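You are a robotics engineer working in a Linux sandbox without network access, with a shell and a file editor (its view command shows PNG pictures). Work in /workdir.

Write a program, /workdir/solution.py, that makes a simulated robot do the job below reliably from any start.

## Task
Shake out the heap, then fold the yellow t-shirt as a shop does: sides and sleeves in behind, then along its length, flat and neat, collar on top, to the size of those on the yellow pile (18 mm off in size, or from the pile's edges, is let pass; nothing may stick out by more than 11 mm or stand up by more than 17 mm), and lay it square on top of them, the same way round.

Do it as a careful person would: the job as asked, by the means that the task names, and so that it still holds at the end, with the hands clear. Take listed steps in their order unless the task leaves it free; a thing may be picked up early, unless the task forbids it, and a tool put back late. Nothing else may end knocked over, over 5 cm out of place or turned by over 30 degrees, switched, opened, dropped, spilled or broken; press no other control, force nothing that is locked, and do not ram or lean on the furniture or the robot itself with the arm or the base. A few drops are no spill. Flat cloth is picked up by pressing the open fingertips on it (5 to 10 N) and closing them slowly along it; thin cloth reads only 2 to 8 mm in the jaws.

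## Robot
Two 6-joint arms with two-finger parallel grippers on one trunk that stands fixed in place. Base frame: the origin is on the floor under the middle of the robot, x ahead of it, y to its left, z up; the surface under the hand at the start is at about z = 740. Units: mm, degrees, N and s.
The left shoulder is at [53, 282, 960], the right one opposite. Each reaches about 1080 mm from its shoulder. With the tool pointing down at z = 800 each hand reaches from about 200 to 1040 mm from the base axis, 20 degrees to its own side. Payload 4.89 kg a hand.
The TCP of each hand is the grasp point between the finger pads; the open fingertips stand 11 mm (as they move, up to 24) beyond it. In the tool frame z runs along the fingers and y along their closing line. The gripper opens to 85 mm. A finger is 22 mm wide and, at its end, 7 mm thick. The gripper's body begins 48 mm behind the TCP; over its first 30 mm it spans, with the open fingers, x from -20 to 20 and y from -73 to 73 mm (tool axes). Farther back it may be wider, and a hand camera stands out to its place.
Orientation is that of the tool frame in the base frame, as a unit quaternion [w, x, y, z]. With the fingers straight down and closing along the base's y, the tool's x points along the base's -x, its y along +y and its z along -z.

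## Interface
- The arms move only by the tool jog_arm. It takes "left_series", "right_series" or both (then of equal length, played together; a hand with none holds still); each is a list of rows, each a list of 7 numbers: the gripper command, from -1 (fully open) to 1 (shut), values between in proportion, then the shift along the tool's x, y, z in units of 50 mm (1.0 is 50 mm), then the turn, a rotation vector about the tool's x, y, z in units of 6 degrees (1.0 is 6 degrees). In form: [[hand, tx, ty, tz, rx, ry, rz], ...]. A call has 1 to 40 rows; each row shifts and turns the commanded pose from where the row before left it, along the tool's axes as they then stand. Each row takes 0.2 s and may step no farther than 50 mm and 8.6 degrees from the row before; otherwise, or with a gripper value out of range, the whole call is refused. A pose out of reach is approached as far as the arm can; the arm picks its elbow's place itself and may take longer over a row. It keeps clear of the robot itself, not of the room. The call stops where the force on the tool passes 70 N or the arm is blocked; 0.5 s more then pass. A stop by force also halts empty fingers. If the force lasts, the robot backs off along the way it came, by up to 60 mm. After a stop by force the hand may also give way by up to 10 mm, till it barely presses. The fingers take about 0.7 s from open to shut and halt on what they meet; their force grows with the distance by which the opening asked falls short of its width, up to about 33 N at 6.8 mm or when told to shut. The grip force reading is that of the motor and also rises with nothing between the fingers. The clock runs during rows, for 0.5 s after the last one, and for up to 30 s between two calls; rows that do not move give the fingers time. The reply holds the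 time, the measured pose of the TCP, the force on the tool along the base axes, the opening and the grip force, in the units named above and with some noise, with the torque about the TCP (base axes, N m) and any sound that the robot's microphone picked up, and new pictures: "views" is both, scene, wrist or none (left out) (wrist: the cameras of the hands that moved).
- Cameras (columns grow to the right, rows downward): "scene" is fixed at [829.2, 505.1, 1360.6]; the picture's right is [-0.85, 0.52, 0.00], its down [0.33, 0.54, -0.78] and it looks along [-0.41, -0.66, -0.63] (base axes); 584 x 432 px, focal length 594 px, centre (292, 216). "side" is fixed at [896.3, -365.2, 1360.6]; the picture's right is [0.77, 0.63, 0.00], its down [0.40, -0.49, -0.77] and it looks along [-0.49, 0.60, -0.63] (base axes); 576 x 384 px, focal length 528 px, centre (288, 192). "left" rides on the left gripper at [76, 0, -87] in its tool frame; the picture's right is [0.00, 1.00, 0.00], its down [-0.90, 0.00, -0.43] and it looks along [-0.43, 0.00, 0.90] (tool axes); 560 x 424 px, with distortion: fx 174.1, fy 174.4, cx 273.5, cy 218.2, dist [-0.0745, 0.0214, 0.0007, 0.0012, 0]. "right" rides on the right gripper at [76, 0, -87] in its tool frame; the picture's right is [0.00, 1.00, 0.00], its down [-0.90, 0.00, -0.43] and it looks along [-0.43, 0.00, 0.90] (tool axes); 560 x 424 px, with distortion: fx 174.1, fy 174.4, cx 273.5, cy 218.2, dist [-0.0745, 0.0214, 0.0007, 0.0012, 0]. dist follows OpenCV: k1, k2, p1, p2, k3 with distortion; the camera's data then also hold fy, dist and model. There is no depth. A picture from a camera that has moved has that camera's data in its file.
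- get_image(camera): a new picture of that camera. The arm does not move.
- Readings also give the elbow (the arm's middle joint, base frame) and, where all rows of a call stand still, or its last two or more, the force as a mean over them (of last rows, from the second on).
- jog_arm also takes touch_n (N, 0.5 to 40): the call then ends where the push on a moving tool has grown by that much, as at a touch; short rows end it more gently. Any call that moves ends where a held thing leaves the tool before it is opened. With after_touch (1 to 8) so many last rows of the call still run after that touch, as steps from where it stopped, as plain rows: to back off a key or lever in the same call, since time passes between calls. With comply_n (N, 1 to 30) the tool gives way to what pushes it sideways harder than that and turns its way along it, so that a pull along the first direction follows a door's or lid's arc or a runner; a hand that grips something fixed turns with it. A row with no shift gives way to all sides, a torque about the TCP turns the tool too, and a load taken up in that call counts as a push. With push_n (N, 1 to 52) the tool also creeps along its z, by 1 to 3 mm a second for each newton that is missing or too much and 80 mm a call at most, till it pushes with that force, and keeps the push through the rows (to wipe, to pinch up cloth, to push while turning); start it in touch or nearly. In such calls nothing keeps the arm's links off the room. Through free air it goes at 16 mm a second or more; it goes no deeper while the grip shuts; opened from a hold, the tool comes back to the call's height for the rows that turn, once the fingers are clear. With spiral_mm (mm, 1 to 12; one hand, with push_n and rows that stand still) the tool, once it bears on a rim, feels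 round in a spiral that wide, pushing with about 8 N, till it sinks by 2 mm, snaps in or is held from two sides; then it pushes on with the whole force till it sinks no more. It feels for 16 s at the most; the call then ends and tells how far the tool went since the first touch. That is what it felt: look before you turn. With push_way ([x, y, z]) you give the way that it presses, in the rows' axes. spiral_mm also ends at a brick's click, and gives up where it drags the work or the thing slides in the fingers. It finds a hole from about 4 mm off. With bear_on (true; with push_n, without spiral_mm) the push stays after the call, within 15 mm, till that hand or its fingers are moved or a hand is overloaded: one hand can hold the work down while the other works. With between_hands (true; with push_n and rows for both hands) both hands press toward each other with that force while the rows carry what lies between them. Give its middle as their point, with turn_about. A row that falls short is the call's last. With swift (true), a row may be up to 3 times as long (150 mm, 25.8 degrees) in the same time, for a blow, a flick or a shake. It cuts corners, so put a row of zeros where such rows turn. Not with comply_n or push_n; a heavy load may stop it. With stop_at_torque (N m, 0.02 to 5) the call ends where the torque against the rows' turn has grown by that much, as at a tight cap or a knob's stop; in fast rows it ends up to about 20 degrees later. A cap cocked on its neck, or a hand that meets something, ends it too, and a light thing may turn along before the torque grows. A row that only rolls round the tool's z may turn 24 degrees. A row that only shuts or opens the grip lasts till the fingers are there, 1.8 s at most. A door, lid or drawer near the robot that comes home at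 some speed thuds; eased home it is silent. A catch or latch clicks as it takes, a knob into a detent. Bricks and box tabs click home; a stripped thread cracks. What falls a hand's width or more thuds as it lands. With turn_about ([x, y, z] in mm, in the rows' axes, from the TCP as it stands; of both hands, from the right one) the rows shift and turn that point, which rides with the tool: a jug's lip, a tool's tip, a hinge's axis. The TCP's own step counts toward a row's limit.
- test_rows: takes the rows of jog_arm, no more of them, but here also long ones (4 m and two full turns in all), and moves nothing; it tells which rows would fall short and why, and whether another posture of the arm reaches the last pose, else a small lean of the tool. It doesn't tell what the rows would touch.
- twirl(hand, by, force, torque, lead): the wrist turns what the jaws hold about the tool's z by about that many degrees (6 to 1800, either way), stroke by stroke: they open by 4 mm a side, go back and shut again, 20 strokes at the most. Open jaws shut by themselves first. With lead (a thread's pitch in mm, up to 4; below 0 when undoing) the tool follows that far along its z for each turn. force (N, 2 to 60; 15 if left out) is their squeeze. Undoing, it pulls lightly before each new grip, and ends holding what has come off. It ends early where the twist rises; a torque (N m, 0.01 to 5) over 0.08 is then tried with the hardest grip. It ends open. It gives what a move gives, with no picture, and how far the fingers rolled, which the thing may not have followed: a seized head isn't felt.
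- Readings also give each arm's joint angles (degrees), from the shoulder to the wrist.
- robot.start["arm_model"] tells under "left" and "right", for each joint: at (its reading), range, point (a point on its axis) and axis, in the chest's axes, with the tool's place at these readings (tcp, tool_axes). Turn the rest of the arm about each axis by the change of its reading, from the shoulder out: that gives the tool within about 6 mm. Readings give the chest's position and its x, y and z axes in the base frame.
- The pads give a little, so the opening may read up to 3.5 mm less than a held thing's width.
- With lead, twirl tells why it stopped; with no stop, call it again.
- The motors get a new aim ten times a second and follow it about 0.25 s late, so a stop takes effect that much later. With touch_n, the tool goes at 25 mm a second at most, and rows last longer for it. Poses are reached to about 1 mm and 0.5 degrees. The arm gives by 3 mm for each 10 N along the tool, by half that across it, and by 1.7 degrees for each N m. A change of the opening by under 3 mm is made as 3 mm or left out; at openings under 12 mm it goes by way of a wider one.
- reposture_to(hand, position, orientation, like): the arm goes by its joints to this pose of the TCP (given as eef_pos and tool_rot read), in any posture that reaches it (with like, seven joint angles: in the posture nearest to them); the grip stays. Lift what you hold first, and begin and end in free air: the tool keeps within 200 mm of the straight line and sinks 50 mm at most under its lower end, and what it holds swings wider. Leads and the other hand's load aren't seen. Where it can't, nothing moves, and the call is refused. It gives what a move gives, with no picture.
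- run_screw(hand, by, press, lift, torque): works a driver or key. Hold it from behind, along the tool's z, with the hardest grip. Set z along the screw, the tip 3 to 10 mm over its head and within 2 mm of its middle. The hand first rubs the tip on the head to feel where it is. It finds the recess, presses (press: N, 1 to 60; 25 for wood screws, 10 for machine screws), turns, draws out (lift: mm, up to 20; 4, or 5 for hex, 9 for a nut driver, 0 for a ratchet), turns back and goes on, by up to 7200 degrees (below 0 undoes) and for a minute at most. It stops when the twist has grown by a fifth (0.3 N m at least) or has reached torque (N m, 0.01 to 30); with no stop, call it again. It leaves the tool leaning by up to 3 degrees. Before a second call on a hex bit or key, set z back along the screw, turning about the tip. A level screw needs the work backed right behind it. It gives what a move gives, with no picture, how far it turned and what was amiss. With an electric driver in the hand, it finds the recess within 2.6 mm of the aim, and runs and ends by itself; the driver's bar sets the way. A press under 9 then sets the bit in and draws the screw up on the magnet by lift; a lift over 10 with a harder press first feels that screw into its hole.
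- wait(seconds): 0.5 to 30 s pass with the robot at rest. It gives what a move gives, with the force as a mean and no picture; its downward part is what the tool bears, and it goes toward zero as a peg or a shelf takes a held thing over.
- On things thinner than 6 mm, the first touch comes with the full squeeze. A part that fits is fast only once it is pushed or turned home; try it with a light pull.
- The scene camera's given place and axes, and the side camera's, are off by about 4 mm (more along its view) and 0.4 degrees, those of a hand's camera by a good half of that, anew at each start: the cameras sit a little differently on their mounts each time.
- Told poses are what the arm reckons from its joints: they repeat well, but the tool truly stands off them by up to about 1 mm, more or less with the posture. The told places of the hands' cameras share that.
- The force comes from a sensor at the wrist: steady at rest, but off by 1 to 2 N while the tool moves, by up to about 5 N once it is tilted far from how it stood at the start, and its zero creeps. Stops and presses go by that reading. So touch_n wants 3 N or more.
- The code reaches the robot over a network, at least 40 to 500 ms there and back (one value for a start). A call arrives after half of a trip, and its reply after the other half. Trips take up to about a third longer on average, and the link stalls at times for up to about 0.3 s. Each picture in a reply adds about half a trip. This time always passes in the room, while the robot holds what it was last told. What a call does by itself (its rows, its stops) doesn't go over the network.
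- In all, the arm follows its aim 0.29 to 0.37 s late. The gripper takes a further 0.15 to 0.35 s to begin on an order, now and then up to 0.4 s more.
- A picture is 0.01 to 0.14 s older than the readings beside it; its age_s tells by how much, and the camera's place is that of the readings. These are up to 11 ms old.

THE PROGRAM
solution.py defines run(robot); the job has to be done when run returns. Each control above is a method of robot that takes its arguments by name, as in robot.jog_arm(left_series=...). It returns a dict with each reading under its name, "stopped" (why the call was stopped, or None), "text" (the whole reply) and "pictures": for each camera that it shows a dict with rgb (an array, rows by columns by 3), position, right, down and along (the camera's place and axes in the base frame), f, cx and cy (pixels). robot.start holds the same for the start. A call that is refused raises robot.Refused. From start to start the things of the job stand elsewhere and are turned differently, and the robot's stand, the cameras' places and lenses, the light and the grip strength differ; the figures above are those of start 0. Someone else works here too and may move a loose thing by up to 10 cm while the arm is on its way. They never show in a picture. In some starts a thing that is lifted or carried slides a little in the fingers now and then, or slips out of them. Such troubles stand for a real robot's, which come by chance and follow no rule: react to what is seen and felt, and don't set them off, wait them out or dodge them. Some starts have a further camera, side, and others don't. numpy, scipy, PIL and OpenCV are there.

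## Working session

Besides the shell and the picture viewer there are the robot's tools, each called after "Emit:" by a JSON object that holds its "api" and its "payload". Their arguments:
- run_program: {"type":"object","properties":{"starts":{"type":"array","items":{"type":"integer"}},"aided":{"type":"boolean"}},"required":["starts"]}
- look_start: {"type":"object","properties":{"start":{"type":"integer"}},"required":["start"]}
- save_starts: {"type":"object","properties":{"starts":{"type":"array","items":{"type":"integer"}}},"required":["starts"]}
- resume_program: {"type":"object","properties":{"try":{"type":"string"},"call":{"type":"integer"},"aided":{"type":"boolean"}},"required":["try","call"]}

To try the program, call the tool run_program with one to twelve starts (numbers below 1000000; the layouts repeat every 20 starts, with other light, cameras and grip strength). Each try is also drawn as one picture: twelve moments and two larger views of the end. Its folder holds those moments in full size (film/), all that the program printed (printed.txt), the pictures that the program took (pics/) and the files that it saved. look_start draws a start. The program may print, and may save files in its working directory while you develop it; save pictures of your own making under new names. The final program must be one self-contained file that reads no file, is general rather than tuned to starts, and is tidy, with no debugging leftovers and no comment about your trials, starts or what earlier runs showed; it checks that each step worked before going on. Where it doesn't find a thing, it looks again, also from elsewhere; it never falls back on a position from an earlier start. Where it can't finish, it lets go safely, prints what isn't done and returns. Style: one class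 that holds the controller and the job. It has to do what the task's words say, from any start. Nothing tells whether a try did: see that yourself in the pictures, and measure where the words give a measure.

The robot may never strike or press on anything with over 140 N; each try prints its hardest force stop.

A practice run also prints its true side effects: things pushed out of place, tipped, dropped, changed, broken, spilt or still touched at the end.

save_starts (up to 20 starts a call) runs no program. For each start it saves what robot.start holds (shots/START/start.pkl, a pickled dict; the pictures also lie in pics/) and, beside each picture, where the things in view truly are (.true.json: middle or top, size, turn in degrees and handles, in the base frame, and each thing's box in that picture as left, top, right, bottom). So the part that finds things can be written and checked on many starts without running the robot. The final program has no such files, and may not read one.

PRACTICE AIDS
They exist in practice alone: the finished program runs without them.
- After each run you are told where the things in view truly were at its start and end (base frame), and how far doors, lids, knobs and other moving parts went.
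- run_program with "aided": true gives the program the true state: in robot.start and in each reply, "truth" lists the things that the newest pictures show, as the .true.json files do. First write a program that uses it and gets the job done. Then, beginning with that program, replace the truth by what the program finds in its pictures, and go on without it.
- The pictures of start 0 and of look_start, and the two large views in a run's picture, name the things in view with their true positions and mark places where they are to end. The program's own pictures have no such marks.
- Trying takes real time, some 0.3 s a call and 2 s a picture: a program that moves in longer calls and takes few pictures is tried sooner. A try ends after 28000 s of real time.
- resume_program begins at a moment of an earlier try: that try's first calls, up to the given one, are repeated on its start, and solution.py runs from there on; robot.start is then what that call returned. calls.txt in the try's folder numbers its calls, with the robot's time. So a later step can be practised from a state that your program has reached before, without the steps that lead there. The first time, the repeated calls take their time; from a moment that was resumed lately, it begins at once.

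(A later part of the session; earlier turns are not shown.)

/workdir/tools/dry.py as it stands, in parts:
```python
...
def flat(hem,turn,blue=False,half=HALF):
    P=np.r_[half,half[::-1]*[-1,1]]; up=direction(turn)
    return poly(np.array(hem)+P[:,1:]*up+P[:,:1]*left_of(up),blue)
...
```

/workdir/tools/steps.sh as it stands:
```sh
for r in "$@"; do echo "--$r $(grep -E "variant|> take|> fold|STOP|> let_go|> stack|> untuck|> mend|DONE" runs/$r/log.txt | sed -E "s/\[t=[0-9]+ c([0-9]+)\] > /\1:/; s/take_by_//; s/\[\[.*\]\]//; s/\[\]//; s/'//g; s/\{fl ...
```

```bash
cd /workdir && cat > tools/grips.py <<'EOF'
import re,sys,ast,numpy as np
rows=[]
for r in sys.argv[1:]:
    L=open(f'runs/{r}/log.txt').read().split('\n'); tr=None; flat=None
    for i,l in enumerate(L):
        if '< find_shirt' in l and "{'own" in l: tr=ast.literal_eval(l[l.index("{'own"):])
        if '< find_body' in l: body=ast.literal_eval(l[l.index('{'):])
        if '< measure_flat {' in l: flat=ast.literal_eval(l[l.index('{'):])
        if '> take_side' in l and L[i+1].startswith('GRIP') and '< pinch' in L[i+2]:
            g=L[i+1].split()
            a=ast.literal_eval(l[l.index('[['):l.index(']]')+2]); c,s=np.array(a)
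            m=re.search(r'w (\S+) (\S+) aim (\[.*?\]) (\[.*?\])',L[i+2]); W=[float(m[1]),float(m[2])]; A=np.array([ast.literal_eval(m[3]),ast.literal_eval(m[4])])
            m2=re.search(r'w (\S+) (\S+) aim',L[i+3]); W2=[float(m2[1]),float(m2[2])] if m2 else [0,0]
            k=np.linalg.norm(A[:,:2]-c,axis=1).argmin(); oc=np.array(tr['own_corners'])
            tc=oc[np.linalg.norm(oc[:2,:2]-c,axis=1).argmin()]; ts=oc[2+np.linalg.norm(oc[2:,:2]-s,axis=1).argmin()]
            up=np.array(body['up']); inw=np.array([-up[1],up[0]]); inw*=np.sign((np.array(body['hem'])-c)@inw)
            rel=lambda p,q:'(%3.0f,%3.0f)'%((p[:2]-q[:2])@inw,(p[:2]-q[:2])@up)
            nxt=[x for x in L[i:] if '< find_shirt' in x]; nf=[x for x in L[i:] if '< measure_flat {' in x]
            if not nxt or not nf: continue
            t2=ast.literal_eval(nxt[0][nxt[0].index("{'own"):]); f=ast.literal_eval(nf[0][nf[0].index('{'):])
            cn=re.search(r'c(\d+)',nxt[0])[1]
            rows.append((g[1],' '.join(str(x) for x in ('V'+g[1],'st'+g[3],r[-2:]+':c'+cn,'LR'[k],'flip' if "flip': True" in l else 'same','UP' if body['face_up'] else 'dn','seen',rel(c,tc),'z%2d'%(tc[2]-740),'grip',rel(A[k],tc),'w',W[k],W2[k],'|slv',W[1-k],W2[1-k],'| %.2f'%tr['lies_open'],[int(v) for v in flat['lengths']],'-> %.2f'%t2['lies_open'],'z%d'%(t2['top_z']-740),[int(v) for v in f['lengths']],[int(v) for v in f['widths']]))))
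for g,t in sorted(rows,key=lambda r:r[0]): print(t)
EOF
python3 tools/grips.py $(cd runs; ls -d 022_*); bash tools/steps.sh $(cd runs; ls -d 022_*) | cut -c1-900
```

```text
V0 st0 43:c48 L flip dn seen (  3,  5) z 2 grip ( 25, 27) w 2.4 2.4 |slv 3.6 3.2 | 0.97 [469, 477, 473] -> 0.93 z34 [471, 460, 439] [331, 336]
V0 st0 43:c112 L flip dn seen ( -2,  3) z 2 grip ( 23, 23) w 3.6 3.2 |slv 4.0 3.6 | 0.74 [413, 484, 365] -> 0.94 z30 [463, 471, 477] [352, 344]
V0 st1 44:c85 R flip dn seen (  3,  1) z 2 grip ( 26, 19) w 4.5 3.8 |slv 3.2 2.9 | 0.74 [353, 357, 350] -> 0.94 z28 [461, 464, 461] [344, 347]
V0 st0 45:c103 R same dn seen ( -9, -1) z16 grip ( 17, 17) w 4.0 4.0 |slv 3.1 3.1 | 0.91 [429, 432, 462] -> 0.92 z25 [428, 448, 465] [336, 345]
V0 st1 46:c89 R flip UP seen ( 10,  8) z 2 grip ( 37, 21) w 3.5 3.5 |slv 2.7 2.7 | 0.94 [470, 467, 468] -> 0.96 z20 [468, 473, 474] [346, 340]
V0 st0 47:c70 R flip UP seen (  4,  2) z 2 grip ( 31, 19) w 3.2 3.2 |slv 3.6 3.6 | 0.98 [471, 474, 474] -> 0.96 z18 [467, 473, 474] [350, 345]
V0 st0 51:c51 L flip dn seen (  5,  4) z 9 grip ( 29, 22) w 3.5 3.5 |slv 3.5 3.5 | 0.95 [477, 479, 480] -> 0.90 z34 [476, 453, 443] [325, 328]
V0 st0 53:c41 L flip UP seen ( -5,  6) z 2 grip ( 19, 24) w 4.5 3.9 |slv 3.1 3.1 | 0.90 [456, 449, 455] -> 0.96 z21 [468, 473, 476] [343, 344]
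V1 st0 42:c43 L flip UP seen ( -4,  1) z 2 grip ( 22, 19) w 3.1 2.7 |slv 2.7 2.7 | 0.92 [425, 440, 461] -> 0.99 z19 [475, 476, 471] [339, 345]
V1 st1 42:c92 L flip dn seen (  7, -8) z 2 grip ( 32,  8) w 4.4 4.4 |slv 6.3 5.2 | 0.73 [345, 431, 375] -> 0.93 z27 [460, 465, 466] [346, 340]
V1 st0 43:c80 R flip dn seen (  2,  4) z12 grip ( 30, 19) w 2.4 2.4 |slv 3.6 3.6 | 0.74 [369, 381, 333] -> 0.83 z32 [381, 448, 427] [348, 350]
V1 st1 44:c68 L flip UP seen (-24,-11) z 3 grip ( -1, 12) w 3.2 3.2 |slv 4.8 4.5 | 0.87 [443, 423, 415] -> 0.90 z37 [470, 455, 439] [315, 319]
V1 st0 45:c72 L same dn seen ( -3,  9) z 2 grip ( 22, 28) w 4.0 4.0 |slv 4.8 4.8 | 0.92 [445, 445, 458] -> 0.92 z28 [461, 450, 447] [344, 334]
V1 st1 47:c63 R flip dn seen (  2,  3) z11 grip ( 27, 22) w 3.6 3.6 |slv 2.4 2.4 | 0.90 [452, 470, 475] -> 0.98 z18 [471, 474, 474] [349, 349]
V1 st0 51:c59 L flip UP seen (-38, -3) z 2 grip (-15, 16) w 3.1 2.7 |slv 3.9 3.5 | 0.90 [476, 453, 443] -> 0.89 z28 [470, 453, 434] [319, 333]
V1 st1 58:c67 R flip dn seen (  5, -7) z 2 grip ( 32, 10) w 4.1 4.1 |slv 4.4 4.1 | 0.71 [342, 350, 356] -> 0.92 z27 [470, 461, 452] [349, 349]
V2 st1 41:c77 L flip UP seen (  8,  8) z 2 grip ( 48, 29) w 4.1 4.1 |slv 7.2 4.8 | 0.94 [471, 462, 451] -> 0.98 z20 [476, 477, 478] [352, 347]
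V2 st0 42:c51 L flip dn seen ( -3,  3) z 3 grip ( 33, 24) w 2.7 2.7 |slv 3.6 3.6 | 0.99 [475, 476, 471] -> 0.98 z20 [473, 472, 464] [346, 344]
V2 st0 42:c100 L flip dn seen (  2,  6) z 7 grip ( 40, 26) w 3.6 3.6 |slv 3.6 3.6 | 0.93 [460, 465, 466] -> 0.96 z22 [470, 471, 441] [346, 343]
V2 st0 43:c41 L flip UP seen (  4,  5) z 3 grip ( 43, 28) w 4.0 4.0 |slv 4.0 4.0 | 0.90 [454, 459, 470] -> 0.97 z23 [469, 477, 473] [348, 344]
V2 st0 43:c95 R same dn seen ( -9, -9) z 5 grip ( 30, 14) w 4.0 3.6 |slv 5.2 4.8 | 0.92 [455, 443, 403] -> 0.91 z26 [425, 446, 400] [347, 329]
V2 st1 44:c52 L flip UP seen (-18,  4) z 3 grip ( 17, 32) w 4.5 4.5 |slv 7.0 3.5 | 0.95 [469, 459, 454] -> 0.96 z25 [467, 471, 473] [341, 321]
V2 st1 45:c96 R flip UP seen (  4, -0) z 3 grip ( 41, 23) w 3.6 3.6 |slv 4.0 4.0 | 0.98 [465, 467, 470] -> 0.91 z27 [429, 432, 462] [332, 333]
V2 st0 47:c46 R same dn seen ( -8, -2) z23 grip ( 34, 16) w 4.0 4.0 |slv 4.8 4.8 | 0.80 [390, 420, 440] -> 0.85 z33 [428, 438, 446] [351, 342]
V2 st0 49:c71 R same dn seen (  3, -3) z11 grip ( 44, 16) w 5.1 5.1 |slv 4.8 4.4 | 0.85 [454, 455, 465] -> 0.85 z27 [410, 429, 474] [334, 324]
V2 st1 51:c83 R flip dn seen (  4,  2) z11 grip ( 43, 24) w 3.9 3.9 |slv 4.7 4.3 | 0.89 [462, 459, 450] -> 0.98 z24 [481, 479, 478] [352, 345]
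V2 st0 53:c64 L flip dn seen ( -0,  9) z 2 grip ( 38, 31) w 3.6 3.6 |slv 3.9 3.9 | 0.97 [475, 478, 478] -> 0.91 z25 [474, 461, 418] [336, 342]
V3 st1 42:c67 L flip dn seen (-12,  5) z 2 grip ( 11, 18) w 6.1 3.1 |slv 3.6 3.6 | 0.96 [478, 470, 451] -> 0.93 z29 [465, 459, 443] [324, 337]
V3 st1 42:c117 R flip dn seen (  1,  2) z 2 grip ( 22, 19) w 4.0 3.6 |slv 7.1 4.4 | 0.71 [470, 471, 441] -> 0.84 z34 [398, 436, 421] [344, 342]
V3 st1 43:c88 R same dn seen ( -1,  4) z11 grip ( 18, 21) w 3.2 3.2 |slv 3.6 3.6 | 0.83 [381, 448, 427] -> 0.92 z22 [455, 443, 403] [350, 341]
V3 st1 47:c55 R same dn seen (  1,  2) z12 grip ( 21, 17) w 3.6 3.6 |slv 5.6 5.6 | 0.85 [428, 438, 446] -> 0.90 z33 [452, 470, 475] [349, 340]
V3 st1 49:c78 R same dn seen (-14, -4) z 2 grip (  6, 13) w 4.4 4.4 |slv 4.8 4.8 | 0.85 [410, 429, 474] -> 0.92 z30 [461, 464, 470] [335, 322]
V3 st1 51:c76 R flip dn seen (  4, -1) z26 grip ( 24, 17) w 3.5 3.5 |slv 5.1 4.3 | 0.74 [360, 470, 404] -> 0.89 z31 [462, 459, 450] [340, 320]
V3 st1 53:c48 L flip dn seen ( -4, 10) z 2 grip ( 17, 23) w 2.5 2.5 |slv 3.6 3.6 | 0.96 [468, 473, 476] -> 0.90 z26 [420, 442, 461] [336, 338]
V4 st0 40:c81 L same dn seen (-12, -4) z20 grip (-11, 20) w 3.2 3.2 |slv 4.4 4.4 | 0.88 [455, 430, 403] -> 0.94 z35 [469, 458, 448] [350, 337]
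V4 st1 41:c52 R flip dn seen (  3, -6) z 6 grip (  4, 20) w 6.7 3.6 |slv 5.5 4.8 | 0.72 [344, 363, 383] -> 0.81 z31 [432, 415, 434] [346, 323]
V4 st1 42:c75 L flip UP seen (-27,  4) z 2 grip (-27, 27) w 3.1 3.1 |slv 4.4 4.0 | 0.93 [465, 459, 443] -> 0.87 z28 [452, 433, 404] [315, 334]
V4 st0 43:c56 L flip UP seen (-34,-12) z 2 grip (-37, 12) w 4.0 3.2 |slv 3.2 3.2 | 0.93 [471, 460, 439] -> 0.87 z47 [463, 440, 410] [357, 331]
V4 st1 44:c60 L flip dn seen ( -7, -4) z25 grip ( -7, 20) w 2.6 1.9 |slv 3.5 3.5 | 0.96 [467, 471, 473] -> 0.87 z41 [443, 423, 415] [329, 322]
V4 st0 45:c120 R flip dn seen (  7,  4) z 2 grip (  6, 28) w 3.1 2.9 |slv 3.1 3.1 | 0.73 [374, 384, 322] -> 0.91 z24 [448, 442, 401] [347, 341]
V4 st0 46:c82 R flip dn seen ( -1,  7) z 4 grip ( -5, 34) w 5.1 2.7 |slv 5.5 2.7 | 0.73 [375, 351, 329] -> 0.94 z23 [470, 467, 468] [351, 343]
V4 st0 51:c91 R flip UP seen (  4,  3) z11 grip (  5, 28) w 3.1 3.1 |slv 3.5 3.5 | 0.98 [481, 479, 478] -> 0.97 z25 [469, 477, 484] [348, 341]
V4 st0 53:c110 R flip dn seen (  8, -2) z11 grip (  9, 23) w 4.5 3.9 |slv 4.8 3.9 | 0.73 [339, 429, 379] -> 0.87 z27 [445, 435, 398] [345, 339]
V4 st1 58:c82 R same dn seen ( -8,  2) z 8 grip ( -8, 27) w 3.1 3.1 |slv 4.1 3.7 | 0.95 [457, 467, 477] -> 0.84 z39 [432, 428, 384] [352, 345]
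V5 st0 41:c69 L flip dn seen (  5,  2) z11 grip ( 20, 18) w 2.4 2.4 |slv 1.9 1.7 | 0.72 [393, 453, 348] -> 0.94 z28 [471, 462, 451] [345, 340]
V5 st0 42:c59 L flip UP seen (-14, -5) z 2 grip ( -1, 12) w 3.1 3.1 |slv 2.7 2.7 | 0.98 [473, 472, 464] -> 0.96 z34 [478, 470, 451] [335, 335]
V5 st0 43:c63 L same dn seen (-10,-15) z 6 grip (  5,  5) w 4.0 4.0 |slv 2.4 2.4 | 0.87 [463, 440, 410] -> 0.92 z43 [465, 446, 436] [342, 338]
V5 st0 45:c89 R flip dn seen ( 13,  5) z 2 grip ( 26, 21) w 3.6 3.6 |slv 3.6 3.1 | 0.78 [338, 379, 373] -> 0.98 z19 [465, 467, 470] [347, 343]
V5 st1 51:c43 L flip UP seen ( -9,  7) z 2 grip (  5, 22) w 3.5 3.1 |slv 3.5 2.7 | 0.93 [480, 464, 454] -> 0.95 z24 [477, 479, 480] [329, 335]
V5 st1 53:c56 L flip UP seen (-13,  4) z 3 grip (  2, 18) w 2.8 2.8 |slv 3.6 3.6 | 0.90 [420, 442, 461] -> 0.97 z21 [475, 478, 478] [338, 336]
V5 st0 58:c74 R flip UP seen (  2,  6) z 2 grip ( 19, 19) w 2.0 2.0 |slv 2.7 2.7 | 0.92 [470, 461, 452] -> 0.95 z25 [457, 467, 477] [345, 345]
--022_start40 variant 1 6:far_corners 28:trailing_corner 28:take_side {flip: True} 36:far_corners 57:trailing_corner 57:take_side {flip: True, bite: 12} 65:take_side FF 73:take_side FT 73:take_side FT 81:fold_side [1] 86:fold_side [-1] 91:fold_length 96:stack STOP c102 stopped in row 6 (right hand): the arm was blocked (arm near the robots body); the commanded pose 102:let_go 104:far_corners 107:let_go 109:far_corners STOP c111 stopped in row 8 (right hand): the force on the tool passed its limit at 70 N (the readings are f 112:let_go 114:far_corners 117:let_go 119:far_corners 122:let_go 124:far_corners 
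--022_start41 variant 0 6:far_corners 27:trailing_corner 27:take_side {flip: True, bite: 12} 34:take_side TT 34:sleeves 43:take_side TT 52:take_side TT 52:sleeves 61:take_side TT 69:take_side TT 77:fold_side [1] 82:fold_side [-1] 87:fold_length 92:stack DONE t=388 
--022_start42 variant 0 6:far_corners 27:trailing_corner 27:take_side {flip: True, bite: 12} 35:take_side TT 43:take_side TT 51:take_side TT 59:take_side TT 67:take_side TT 75:take_side FT 75:take_side TT 75:sleeves 84:take_side TT 84:take_side TT 92:take_side FT 92:take_side TT 100:take_side TT 100:sleeves 109:take_side TT 117:take_side TT 117:sleeves 117:far_corners 
--022_start43 variant 0 6:far_corners 27:trailing_corner 27:take_side {flip: True, bite: 12} 34:take_side TT 41:take_side TT 48:take_side TT 56:take_side FT 63:sleeves 72:take_side TT 80:take_side FT 80:take_side FT 88:take_side FT 88:take_side FT 95:sleeves 104:take_side TT 112:take_side FT 112:take_side FT 
--022_start44 variant 1 6:far_corners 27:trailing_corner 27:take_side {flip: True} 36:take_side FF 36:take_side TF 44:take_side TT 52:take_side TT 60:take_side TT 68:sleeves 77:take_side TT 85:fold_side [1] 90:fold_side [-1] 95:fold_length 100:stack DONE t=387 
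--022_start45 variant 0 6:far_corners 27:trailing_corner 27:take_side {flip: True, bite: 12} 35:sleeves 35:far_corners 57:trailing_corner 57:take_side {flip: True, bite: 12} 64:take_side FT 64:take_side FT 72:take_side TT 72:sleeves 81:take_side TT 89:take_side TT 96:take_side FT 96:take_side FT 103:sleeves 112:take_side TT 120:take_side FT 120:take_side FT 
--022_start46 variant 0 6:far_corners 28:trailing_corner 28:take_side {flip: True} 36:sleeves 36:far_corners 57:trailing_corner 57:take_side {flip: True} 65:take_side TT 65:sleeves 74:take_side TT 82:take_side TT 89:fold_side [1] 94:fold_side [-1] 99:fold_length 104:stack DONE t=432 
--022_start47 variant 1 6:far_corners 28:take_side TF 37:take_side FT 37:take_side FT 46:take_side FT 46:take_side FT 55:take_side TT 63:take_side TT 70:take_side TT 70:sleeves STOP c73 None [right hand out of reach, approached as far as the arm can: row 6 (row 6: the arm would meet 73:let_go 76:far_corners 97:trailing_corner 97:take_side {flip: True, bite: 12} 104:take_side TT 104:sleeves 
--022_start49 variant 0 6:far_corners 27:trailing_corner 27:take_side {flip: True} 35:sleeves 35:far_corners 56:trailing_corner 56:take_side {flip: True, bite: 12} 64:take_side FT 64:take_side FT 71:take_side FT 78:sleeves 78:far_corners 99:trailing_corner 99:take_side {flip: True, bite: 12} 107:sleeves 107:far_corners 
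--022_start51 variant 0 6:far_corners 27:trailing_corner 27:take_side {flip: True} 35:take_side TT 43:take_side TT 51:take_side TT 59:sleeves 68:take_side TT 76:take_side FT 76:take_side TT 83:take_side TT 91:fold_side [1] 96:fold_side [-1] 101:fold_length 106:stack DONE t=435 
--022_start53 variant 0 6:far_corners 27:trailing_corner 27:take_side {flip: True, bite: 12} 34:take_side TT 41:take_side TT 48:take_side TT 56:take_side TT 64:sleeves 64:far_corners 85:trailing_corner 85:take_side {flip: True} 93:take_side FT 93:take_side TT 93:sleeves 102:take_side TT 110:take_side FT 110:take_side FT 
--022_start58 variant 0 6:far_corners 28:trailing_corner 28:take_side {flip: True} 37:sleeves 37:far_corners 59:take_side TT 67:take_side TT 74:take_side FT 74:take_side FT 82:sleeves STOP c85 None [right hand out of reach, approached as far as the arm can: row 6 (row 6: the arm would meet 85:let_go 88:far_corners 109:trailing_corner 109:take_side {flip: True} 118:take_side FT 118:take_side TT 118:sleeves 118:far_corners 
```

```bash
cd /workdir && python3 tools/ends.py tmp/m.png 022_start41 022_start44 022_start46 022_start51 && for r in 40 41 44 46 51; do echo "-- $r"; grep -E "lies_ready True|side_errors|measure_packet|DONE|PILE|measure_pile" runs/022_start$r/log.txt | cut -c1-330; grep -B2 "lies_ready True" runs/022_start$r/log.txt | grep measure_flat | cut -c1-300; done
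```

```text
-- 40
[t=10 c5] < measure_pile {'middle': [454.0, -323.0], 'turn': -12.89, 'length': 237.22, 'width': 210.21} 
[t=308 c81] < lies_ready True 
[t=326 c86] < side_errors [[86.0, 147.0, 71.0, 67.0, 64.0], [-10.0, -8.0, -5.0, 1.0, -8.0]] 
[t=343 c91] < side_errors [[-12.0, -11.0, -7.0, -5.0, -14.0], [-6.0, -4.0, -3.0, 1.0, -5.0]] 
[t=359 c96] < measure_packet {'middle': [615.0, 73.0], 'turn': 87.87, 'length': 237.34, 'width': 197.64, 'grips': [[548.0, 189.0], [693.0, 189.0]]} 
[t=308 c81] < measure_flat {'collar': [618.0, -55.0], 'ahead': [0.0, 1.0], 'lengths': [469.0, 458.0, 448.0], 'widths': [350.0, 337.0], 'slant': -1.28, 'sleeves': [8112.0, 7872.0]} 
-- 41
[t=11 c5] < measure_pile {'middle': [465.0, -292.0], 'turn': -25.04, 'length': 241.47, 'width': 210.05} 
[t=294 c77] < lies_ready True 
[t=312 c82] < side_errors [[91.0, 161.0, 72.0, 70.0, 65.0], [-13.0, -11.0, -11.0, -9.0, -13.0]] 
[t=330 c87] < side_errors [[-12.0, -7.0, -5.0, -3.0, -5.0], [-9.0, -11.0, -12.0, -13.0, -15.0]] 
[t=347 c92] < measure_packet {'middle': [630.0, 82.0], 'turn': 85.24, 'length': 238.41, 'width': 200.47, 'grips': [[567.0, 204.0], [716.0, 194.0]]} 
[t=388 c103] < measure_pile {'middle': [459.0, -285.0], 'turn': -24.17, 'length': 265.58, 'width': 217.08} 
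DONE t=388 {'own_corners': [[547.0, -281.0, 791.0], [500.0, -371.0, 789.0], [499.0, -241.0, 804.0], [463.0, -322.0, 797.0]], 'neck': [566.0, -323.0, 787.0], 'top_z': 821.0, 'lies_open': 0.28, 'corners': [[309.0, -329.0, 812.0], [516.0, -413.0, 791.0], [589.0, -237.0, 794.0], [380.0, -149.0, 803.0]]}
PILE {'name': 'folded yellow t-shirt', 'centre': [461.0, -291.0, 775.0], 'size': [215.0, 244.0, 21.0], 'yaw': -114.0, 'tilt': 0, 'foot_top_z': [765.0, 785.0]}
[t=294 c77] < measure_flat {'collar': [623.0, -42.0], 'ahead': [0.06, 1.0], 'lengths': [476.0, 477.0, 478.0], 'widths': [352.0, 347.0], 'slant': 0.87, 'sleeves': [7224.0, 8160.0]} 
-- 44
[t=10 c5] < measure_pile {'middle': [559.0, -415.0], 'turn': 5.42, 'length': 234.8, 'width': 207.37} 
[t=299 c85] < lies_ready True 
[t=315 c90] < side_errors [[99.0, 141.0, 70.0, 70.0, 63.0], [-0.0, -4.0, -9.0, -11.0, -20.0]] 
[t=331 c95] < side_errors [[-9.0, -7.0, -6.0, -6.0, -11.0], [-0.0, -2.0, -13.0, -13.0, -22.0]] 
[t=347 c100] < measure_packet {'middle': [634.0, 242.0], 'turn': -92.39, 'length': 239.29, 'width': 206.32, 'grips': [[705.0, 125.0], [555.0, 129.0]]} 
[t=387 c111] < measure_pile {'middle': [559.0, -416.0], 'turn': 3.17, 'length': 274.36, 'width': 218.23} 
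DONE t=387 {'own_corners': [[617.0, -372.0, 795.0], [621.0, -483.0, 789.0], [607.0, -386.0, 788.0], [595.0, -455.0, 810.0]], 'neck': [678.0, -399.0, 787.0], 'top_z': 824.0, 'lies_open': 0.3, 'corners': [[421.0, -333.0, 799.0], [444.0, -512.0, 801.0], [672.0, -512.0, 790.0], [654.0, -298.0, 789.0]]}
PILE {'name': 'folded yellow t-shirt', 'centre': [563.0, -413.0, 775.0], 'size': [215.0, 244.0, 21.0], 'yaw': -83.0, 'tilt': 0, 'foot_top_z': [765.0, 785.0]}
[t=299 c85] < measure_flat {'collar': [636.0, 367.0], 'ahead': [-0.01, -1.0], 'lengths': [461.0, 464.0, 461.0], 'widths': [344.0, 347.0], 'slant': 1.5, 'sleeves': [4276.0, 6936.0]} 
-- 46
[t=10 c5] < measure_pile {'middle': [561.0, -318.0], 'turn': 21.13, 'length': 236.88, 'width': 211.26} 
[t=342 c89] < lies_ready True 
[t=359 c94] < side_errors [[81.0, 147.0, 65.0, 66.0, 63.0], [-9.0, -8.0, -6.0, -6.0, -5.0]] 
[t=376 c99] < side_errors [[-10.0, -9.0, -14.0, -14.0, -20.0], [-10.0, -9.0, -8.0, -10.0, -5.0]] 
[t=393 c104] < measure_packet {'middle': [614.0, 256.0], 'turn': -81.97, 'length': 233.53, 'width': 202.95, 'grips': [[705.0, 150.0], [553.0, 137.0]]} 
[t=432 c115] < measure_pile {'middle': [557.0, -318.0], 'turn': 19.9, 'length': 266.07, 'width': 216.26} 
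DONE t=432 {'own_corners': [[613.0, -246.0, 787.0], [644.0, -336.0, 792.0], [579.0, -284.0, 794.0], [601.0, -356.0, 810.0]], 'neck': [661.0, -275.0, 787.0], 'top_z': 819.0, 'lies_open': 0.28, 'corners': [[406.0, -274.0, 807.0], [478.0, -454.0, 804.0], [694.0, -373.0, 793.0], [608.0, -187.0, 788.0]]}
PILE {'name': 'folded yellow t-shirt', 'centre': [562.0, -319.0, 775.0], 'size': [215.0, 244.0, 21.0], 'yaw': -69.0, 'tilt': 0, 'foot_top_z': [765.0, 785.0]}
[t=342 c89] < measure_flat {'collar': [606.0, 377.0], 'ahead': [0.09, -1.0], 'lengths': [468.0, 473.0, 474.0], 'widths': [346.0, 340.0], 'slant': -1.54, 'sleeves': [7836.0, 6952.0]} 
-- 51
[t=11 c5] < measure_pile {'middle': [439.0, -337.0], 'turn': 15.09, 'length': 238.5, 'width': 210.6} 
[t=162 c43] < lies_ready True 
[t=338 c91] < lies_ready True 
[t=356 c96] < side_errors [[94.0, 142.0, 68.0, 67.0, 66.0], [1.0, -5.0, -8.0, -13.0, -20.0]] 
[t=375 c101] < side_errors [[-12.0, -10.0, -9.0, -9.0, -11.0], [1.0, -6.0, -7.0, -13.0, -22.0]] 
[t=393 c106] < measure_packet {'middle': [629.0, 229.0], 'turn': -84.35, 'length': 238.29, 'width': 198.8, 'grips': [[713.0, 120.0], [574.0, 105.0]]} 
[t=435 c117] < measure_pile {'middle': [438.0, -339.0], 'turn': 11.65, 'length': 270.57, 'width': 218.94} 
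DONE t=435 {'own_corners': [[476.0, -264.0, 797.0], [519.0, -376.0, 788.0], [475.0, -309.0, 791.0], [461.0, -386.0, 810.0]], 'neck': [543.0, -307.0, 787.0], 'top_z': 823.0, 'lies_open': 0.28, 'corners': [[298.0, -274.0, 802.0], [336.0, -451.0, 817.0], [563.0, -420.0, 788.0], [498.0, -221.0, 801.0]]}
PILE {'name': 'folded yellow t-shirt', 'centre': [433.0, -337.0, 775.0], 'size': [215.0, 244.0, 21.0], 'yaw': -74.0, 'tilt': 0, 'foot_top_z': [765.0, 785.0]}
[t=162 c43] < measure_flat {'collar': [604.0, -52.0], 'ahead': [0.05, 1.0], 'lengths': [477.0, 479.0, 480.0], 'widths': [329.0, 335.0], 'slant': 1.61, 'sleeves': [6820.0, 6692.0]} 
[t=338 c91] < measure_flat {'collar': [608.0, 352.0], 'ahead': [0.14, -0.99], 'lengths': [469.0, 477.0, 484.0], 'widths': [348.0, 341.0], 'slant': -0.51, 'sleeves': [6852.0, 6644.0]} 
```

View /workdir/tmp/m.png

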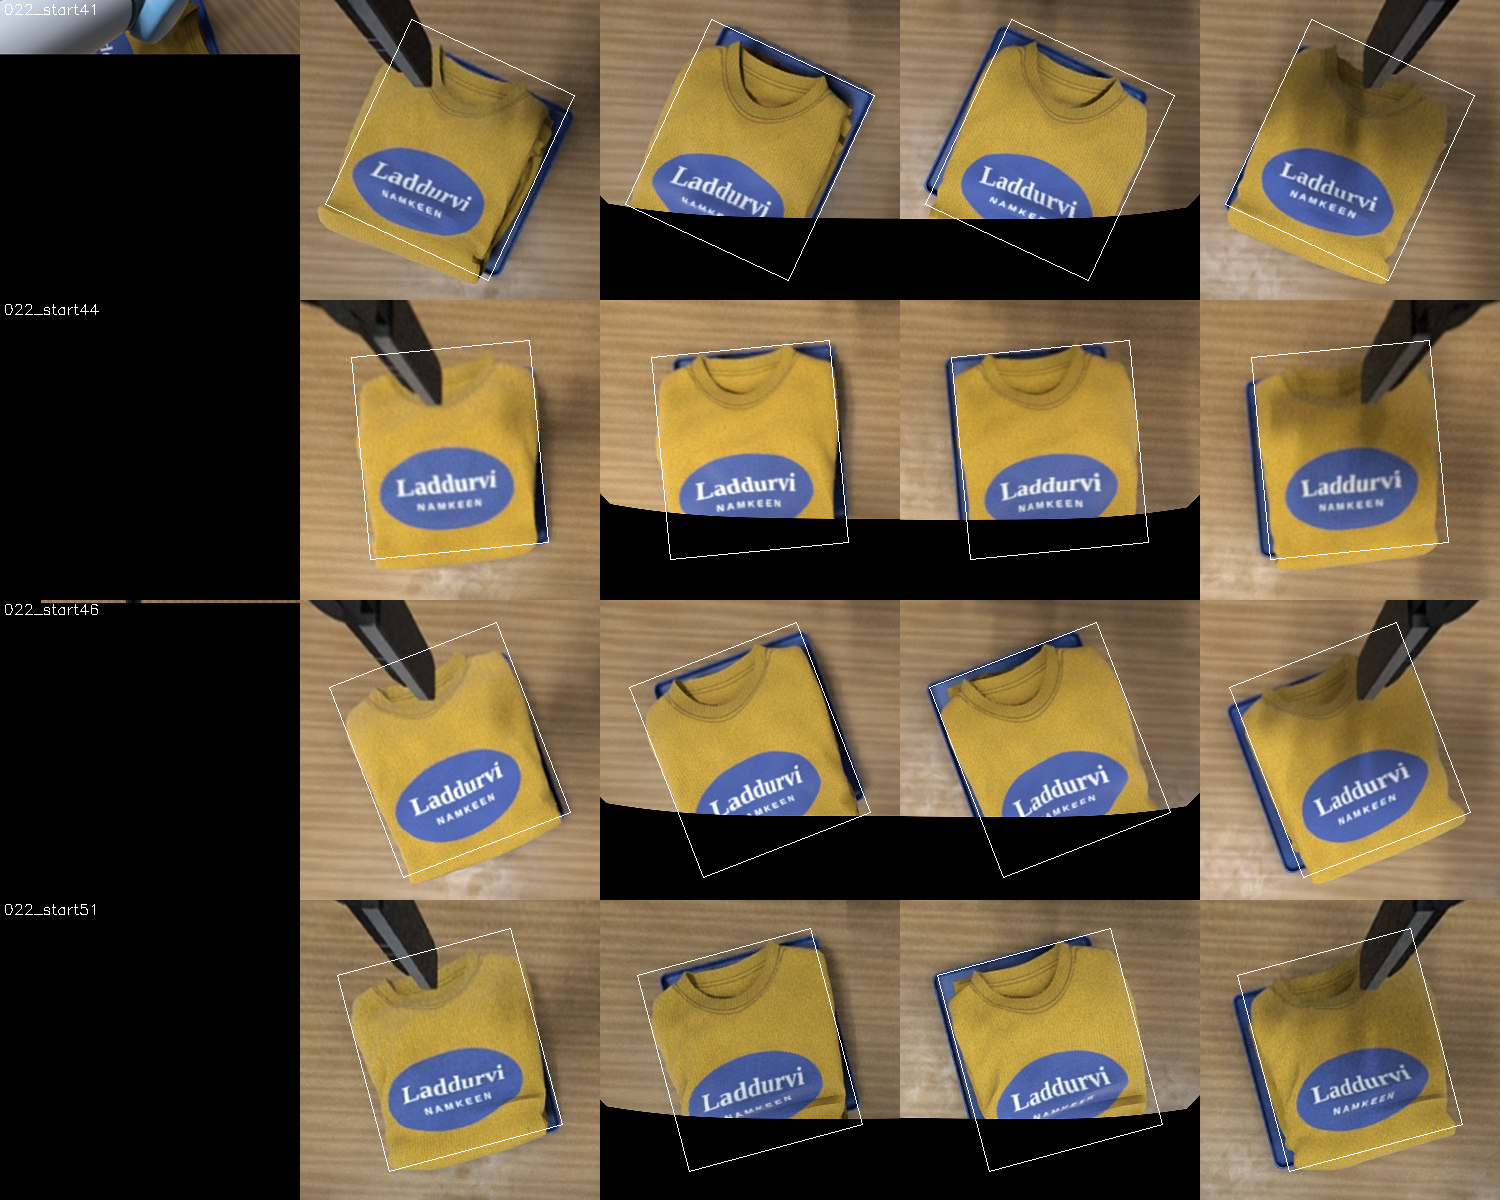

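```bash
cd /workdir && for r in runs/022_*; do echo "$r $(grep 'lies_ready True' $r/log.txt | cut -d']' -f1 | tr '\n' ' ')"; done; sed -n '/> stack/,$p' runs/022_start40/log.txt | cut -c1-420 | head -20; grep -h STOP runs/022_start47/log.txt runs/022_start58/log.txt | cut -c1-400; python3 tools/seq.py tmp/m.png 125 1 15 022_start42 022_start43 022_start45 022_start47 022_start49 022_start53 022_start58 022_start46 022_start41
```

```text
runs/022_start40 [t=308 c81 
runs/022_start41 [t=294 c77 
runs/022_start42 [t=148 c43 [t=204 c59 
runs/022_start43 [t=160 c41 
runs/022_start44 [t=299 c85 
runs/022_start45 [t=229 c64 [t=256 c72 
runs/022_start46 [t=342 c89 
runs/022_start47 [t=264 c70 
runs/022_start49 
runs/022_start51 [t=162 c43 [t=338 c91 
runs/022_start53 [t=159 c41 [t=225 c56 
runs/022_start58 [t=273 c74 
[t=359 c96] > stack [] 
[t=369 c98] < pinch None w 6.8 8.4 aim [546.0, 154.0, 9.0] [692.0, 156.0, 8.0] 
   STOP c102 stopped in row 6 (right hand): the arm was blocked (arm near the robot's body); the commanded pose is now the measured one ["right hand out of reach, approached as far as the arm can: row 6 (row 6: the arm would meet the robot's body; short by 4.0 mm and 1.0 degrees)"] [-0.7, 1.3, 0.4] [0.0, 0.5, 1.0]
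[t=384 c102] > let_go [] 
[t=390 c104] < find_shirt {} {'own_corners': [[511.0, -284.0, 811.0], [506.0, -411.0, 788.0], [472.0, -278.0, 810.0], [455.0, -373.0, 814.0]], 'neck': [552.0, -358.0, 788.0], 'top_z': 829.0, 'lies_open': 0.27, 'corners': [[307.0, -386.0, 813.0], [521.0, -441.0, 784.0], [560.0, -257.0, 786.0], [351.0, -205.0, 809.0]]}
[t=390 c104] < find_body {'fit': 0.12, 'hem': [330.0, -595.0], 'up': [0.98, -0.21], 'face_up': False} 
[t=390 c104] > take_by_far_corners [] 
[t=399 c107] > let_go [] 
[t=405 c109] < find_shirt {} {'own_corners': [[511.0, -284.0, 811.0], [506.0, -411.0, 788.0], [472.0, -278.0, 810.0], [455.0, -373.0, 814.0]], 'neck': [552.0, -358.0, 788.0], 'top_z': 829.0, 'lies_open': 0.27, 'corners': [[307.0, -386.0, 813.0], [521.0, -441.0, 784.0], [560.0, -257.0, 786.0], [351.0, -205.0, 809.0]]}
[t=405 c109] < find_body {'fit': 0.13, 'hem': [319.0, -593.0], 'up': [0.98, -0.21], 'face_up': False} 
[t=405 c109] > take_by_far_corners [] 
   STOP c111 stopped in row 8 (right hand): the force on the tool passed its limit at 70 N (the readings are from after the stop); the commanded pose is now the measured one [] [0.0, -0.3, -0.1] [-0.9, 0.5, -0.6]
[t=415 c112] > let_go [] 
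[t=421 c114] < find_shirt {} {'own_corners': [[511.0, -284.0, 811.0], [506.0, -411.0, 788.0], [472.0, -278.0, 810.0], [455.0, -373.0, 814.0]], 'neck': [552.0, -358.0, 788.0], 'top_z': 829.0, 'lies_open': 0.27, 'corners': [[307.0, -385.0, 813.0], [521.0, -441.0, 784.0], [560.0, -257.0, 786.0], [351.0, -205.0, 808.0]]}
[t=421 c114] < find_body {'fit': 0.13, 'hem': [578.0, -364.0], 'up': [-0.95, 0.31], 'face_up': False} 
[t=421 c114] > take_by_far_corners [] 
[t=431 c117] > let_go [] 
[t=437 c119] < find_shirt {} {'own_corners': [[511.0, -284.0, 811.0], [506.0, -411.0, 788.0], [472.0, -278.0, 810.0], [455.0, -373.0, 814.0]], 'neck': [552.0, -358.0, 788.0], 'top_z': 829.0, 'lies_open': 0.27, 'corners': [[307.0, -385.0, 813.0], [521.0, -441.0, 784.0], [560.0, -257.0, 786.0], [351.0, -205.0, 808.0]]}
[t=437 c119] < find_body {'fit': 0.13, 'hem': [318.0, -593.0], 'up': [0.98, -0.21], 'face_up': False} 
[t=437 c119] > take_by_far_corners [] 
   STOP c73 None ['right hand out of reach, approached as far as the arm can: row 6 (row 6: the arm would meet the other arm; short by 36.0 mm and 2.0 degrees)'] [-0.5, 0.2, 0.1] [0.7, -1.4, -0.1]
   STOP c85 None ['right hand out of reach, approached as far as the arm can: row 6 (row 6: the arm would meet the other arm; short by 15.0 mm and 1.0 degrees)'] [-0.6, 0.0, -0.6] [0.3, 0.8, 0.2]
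```

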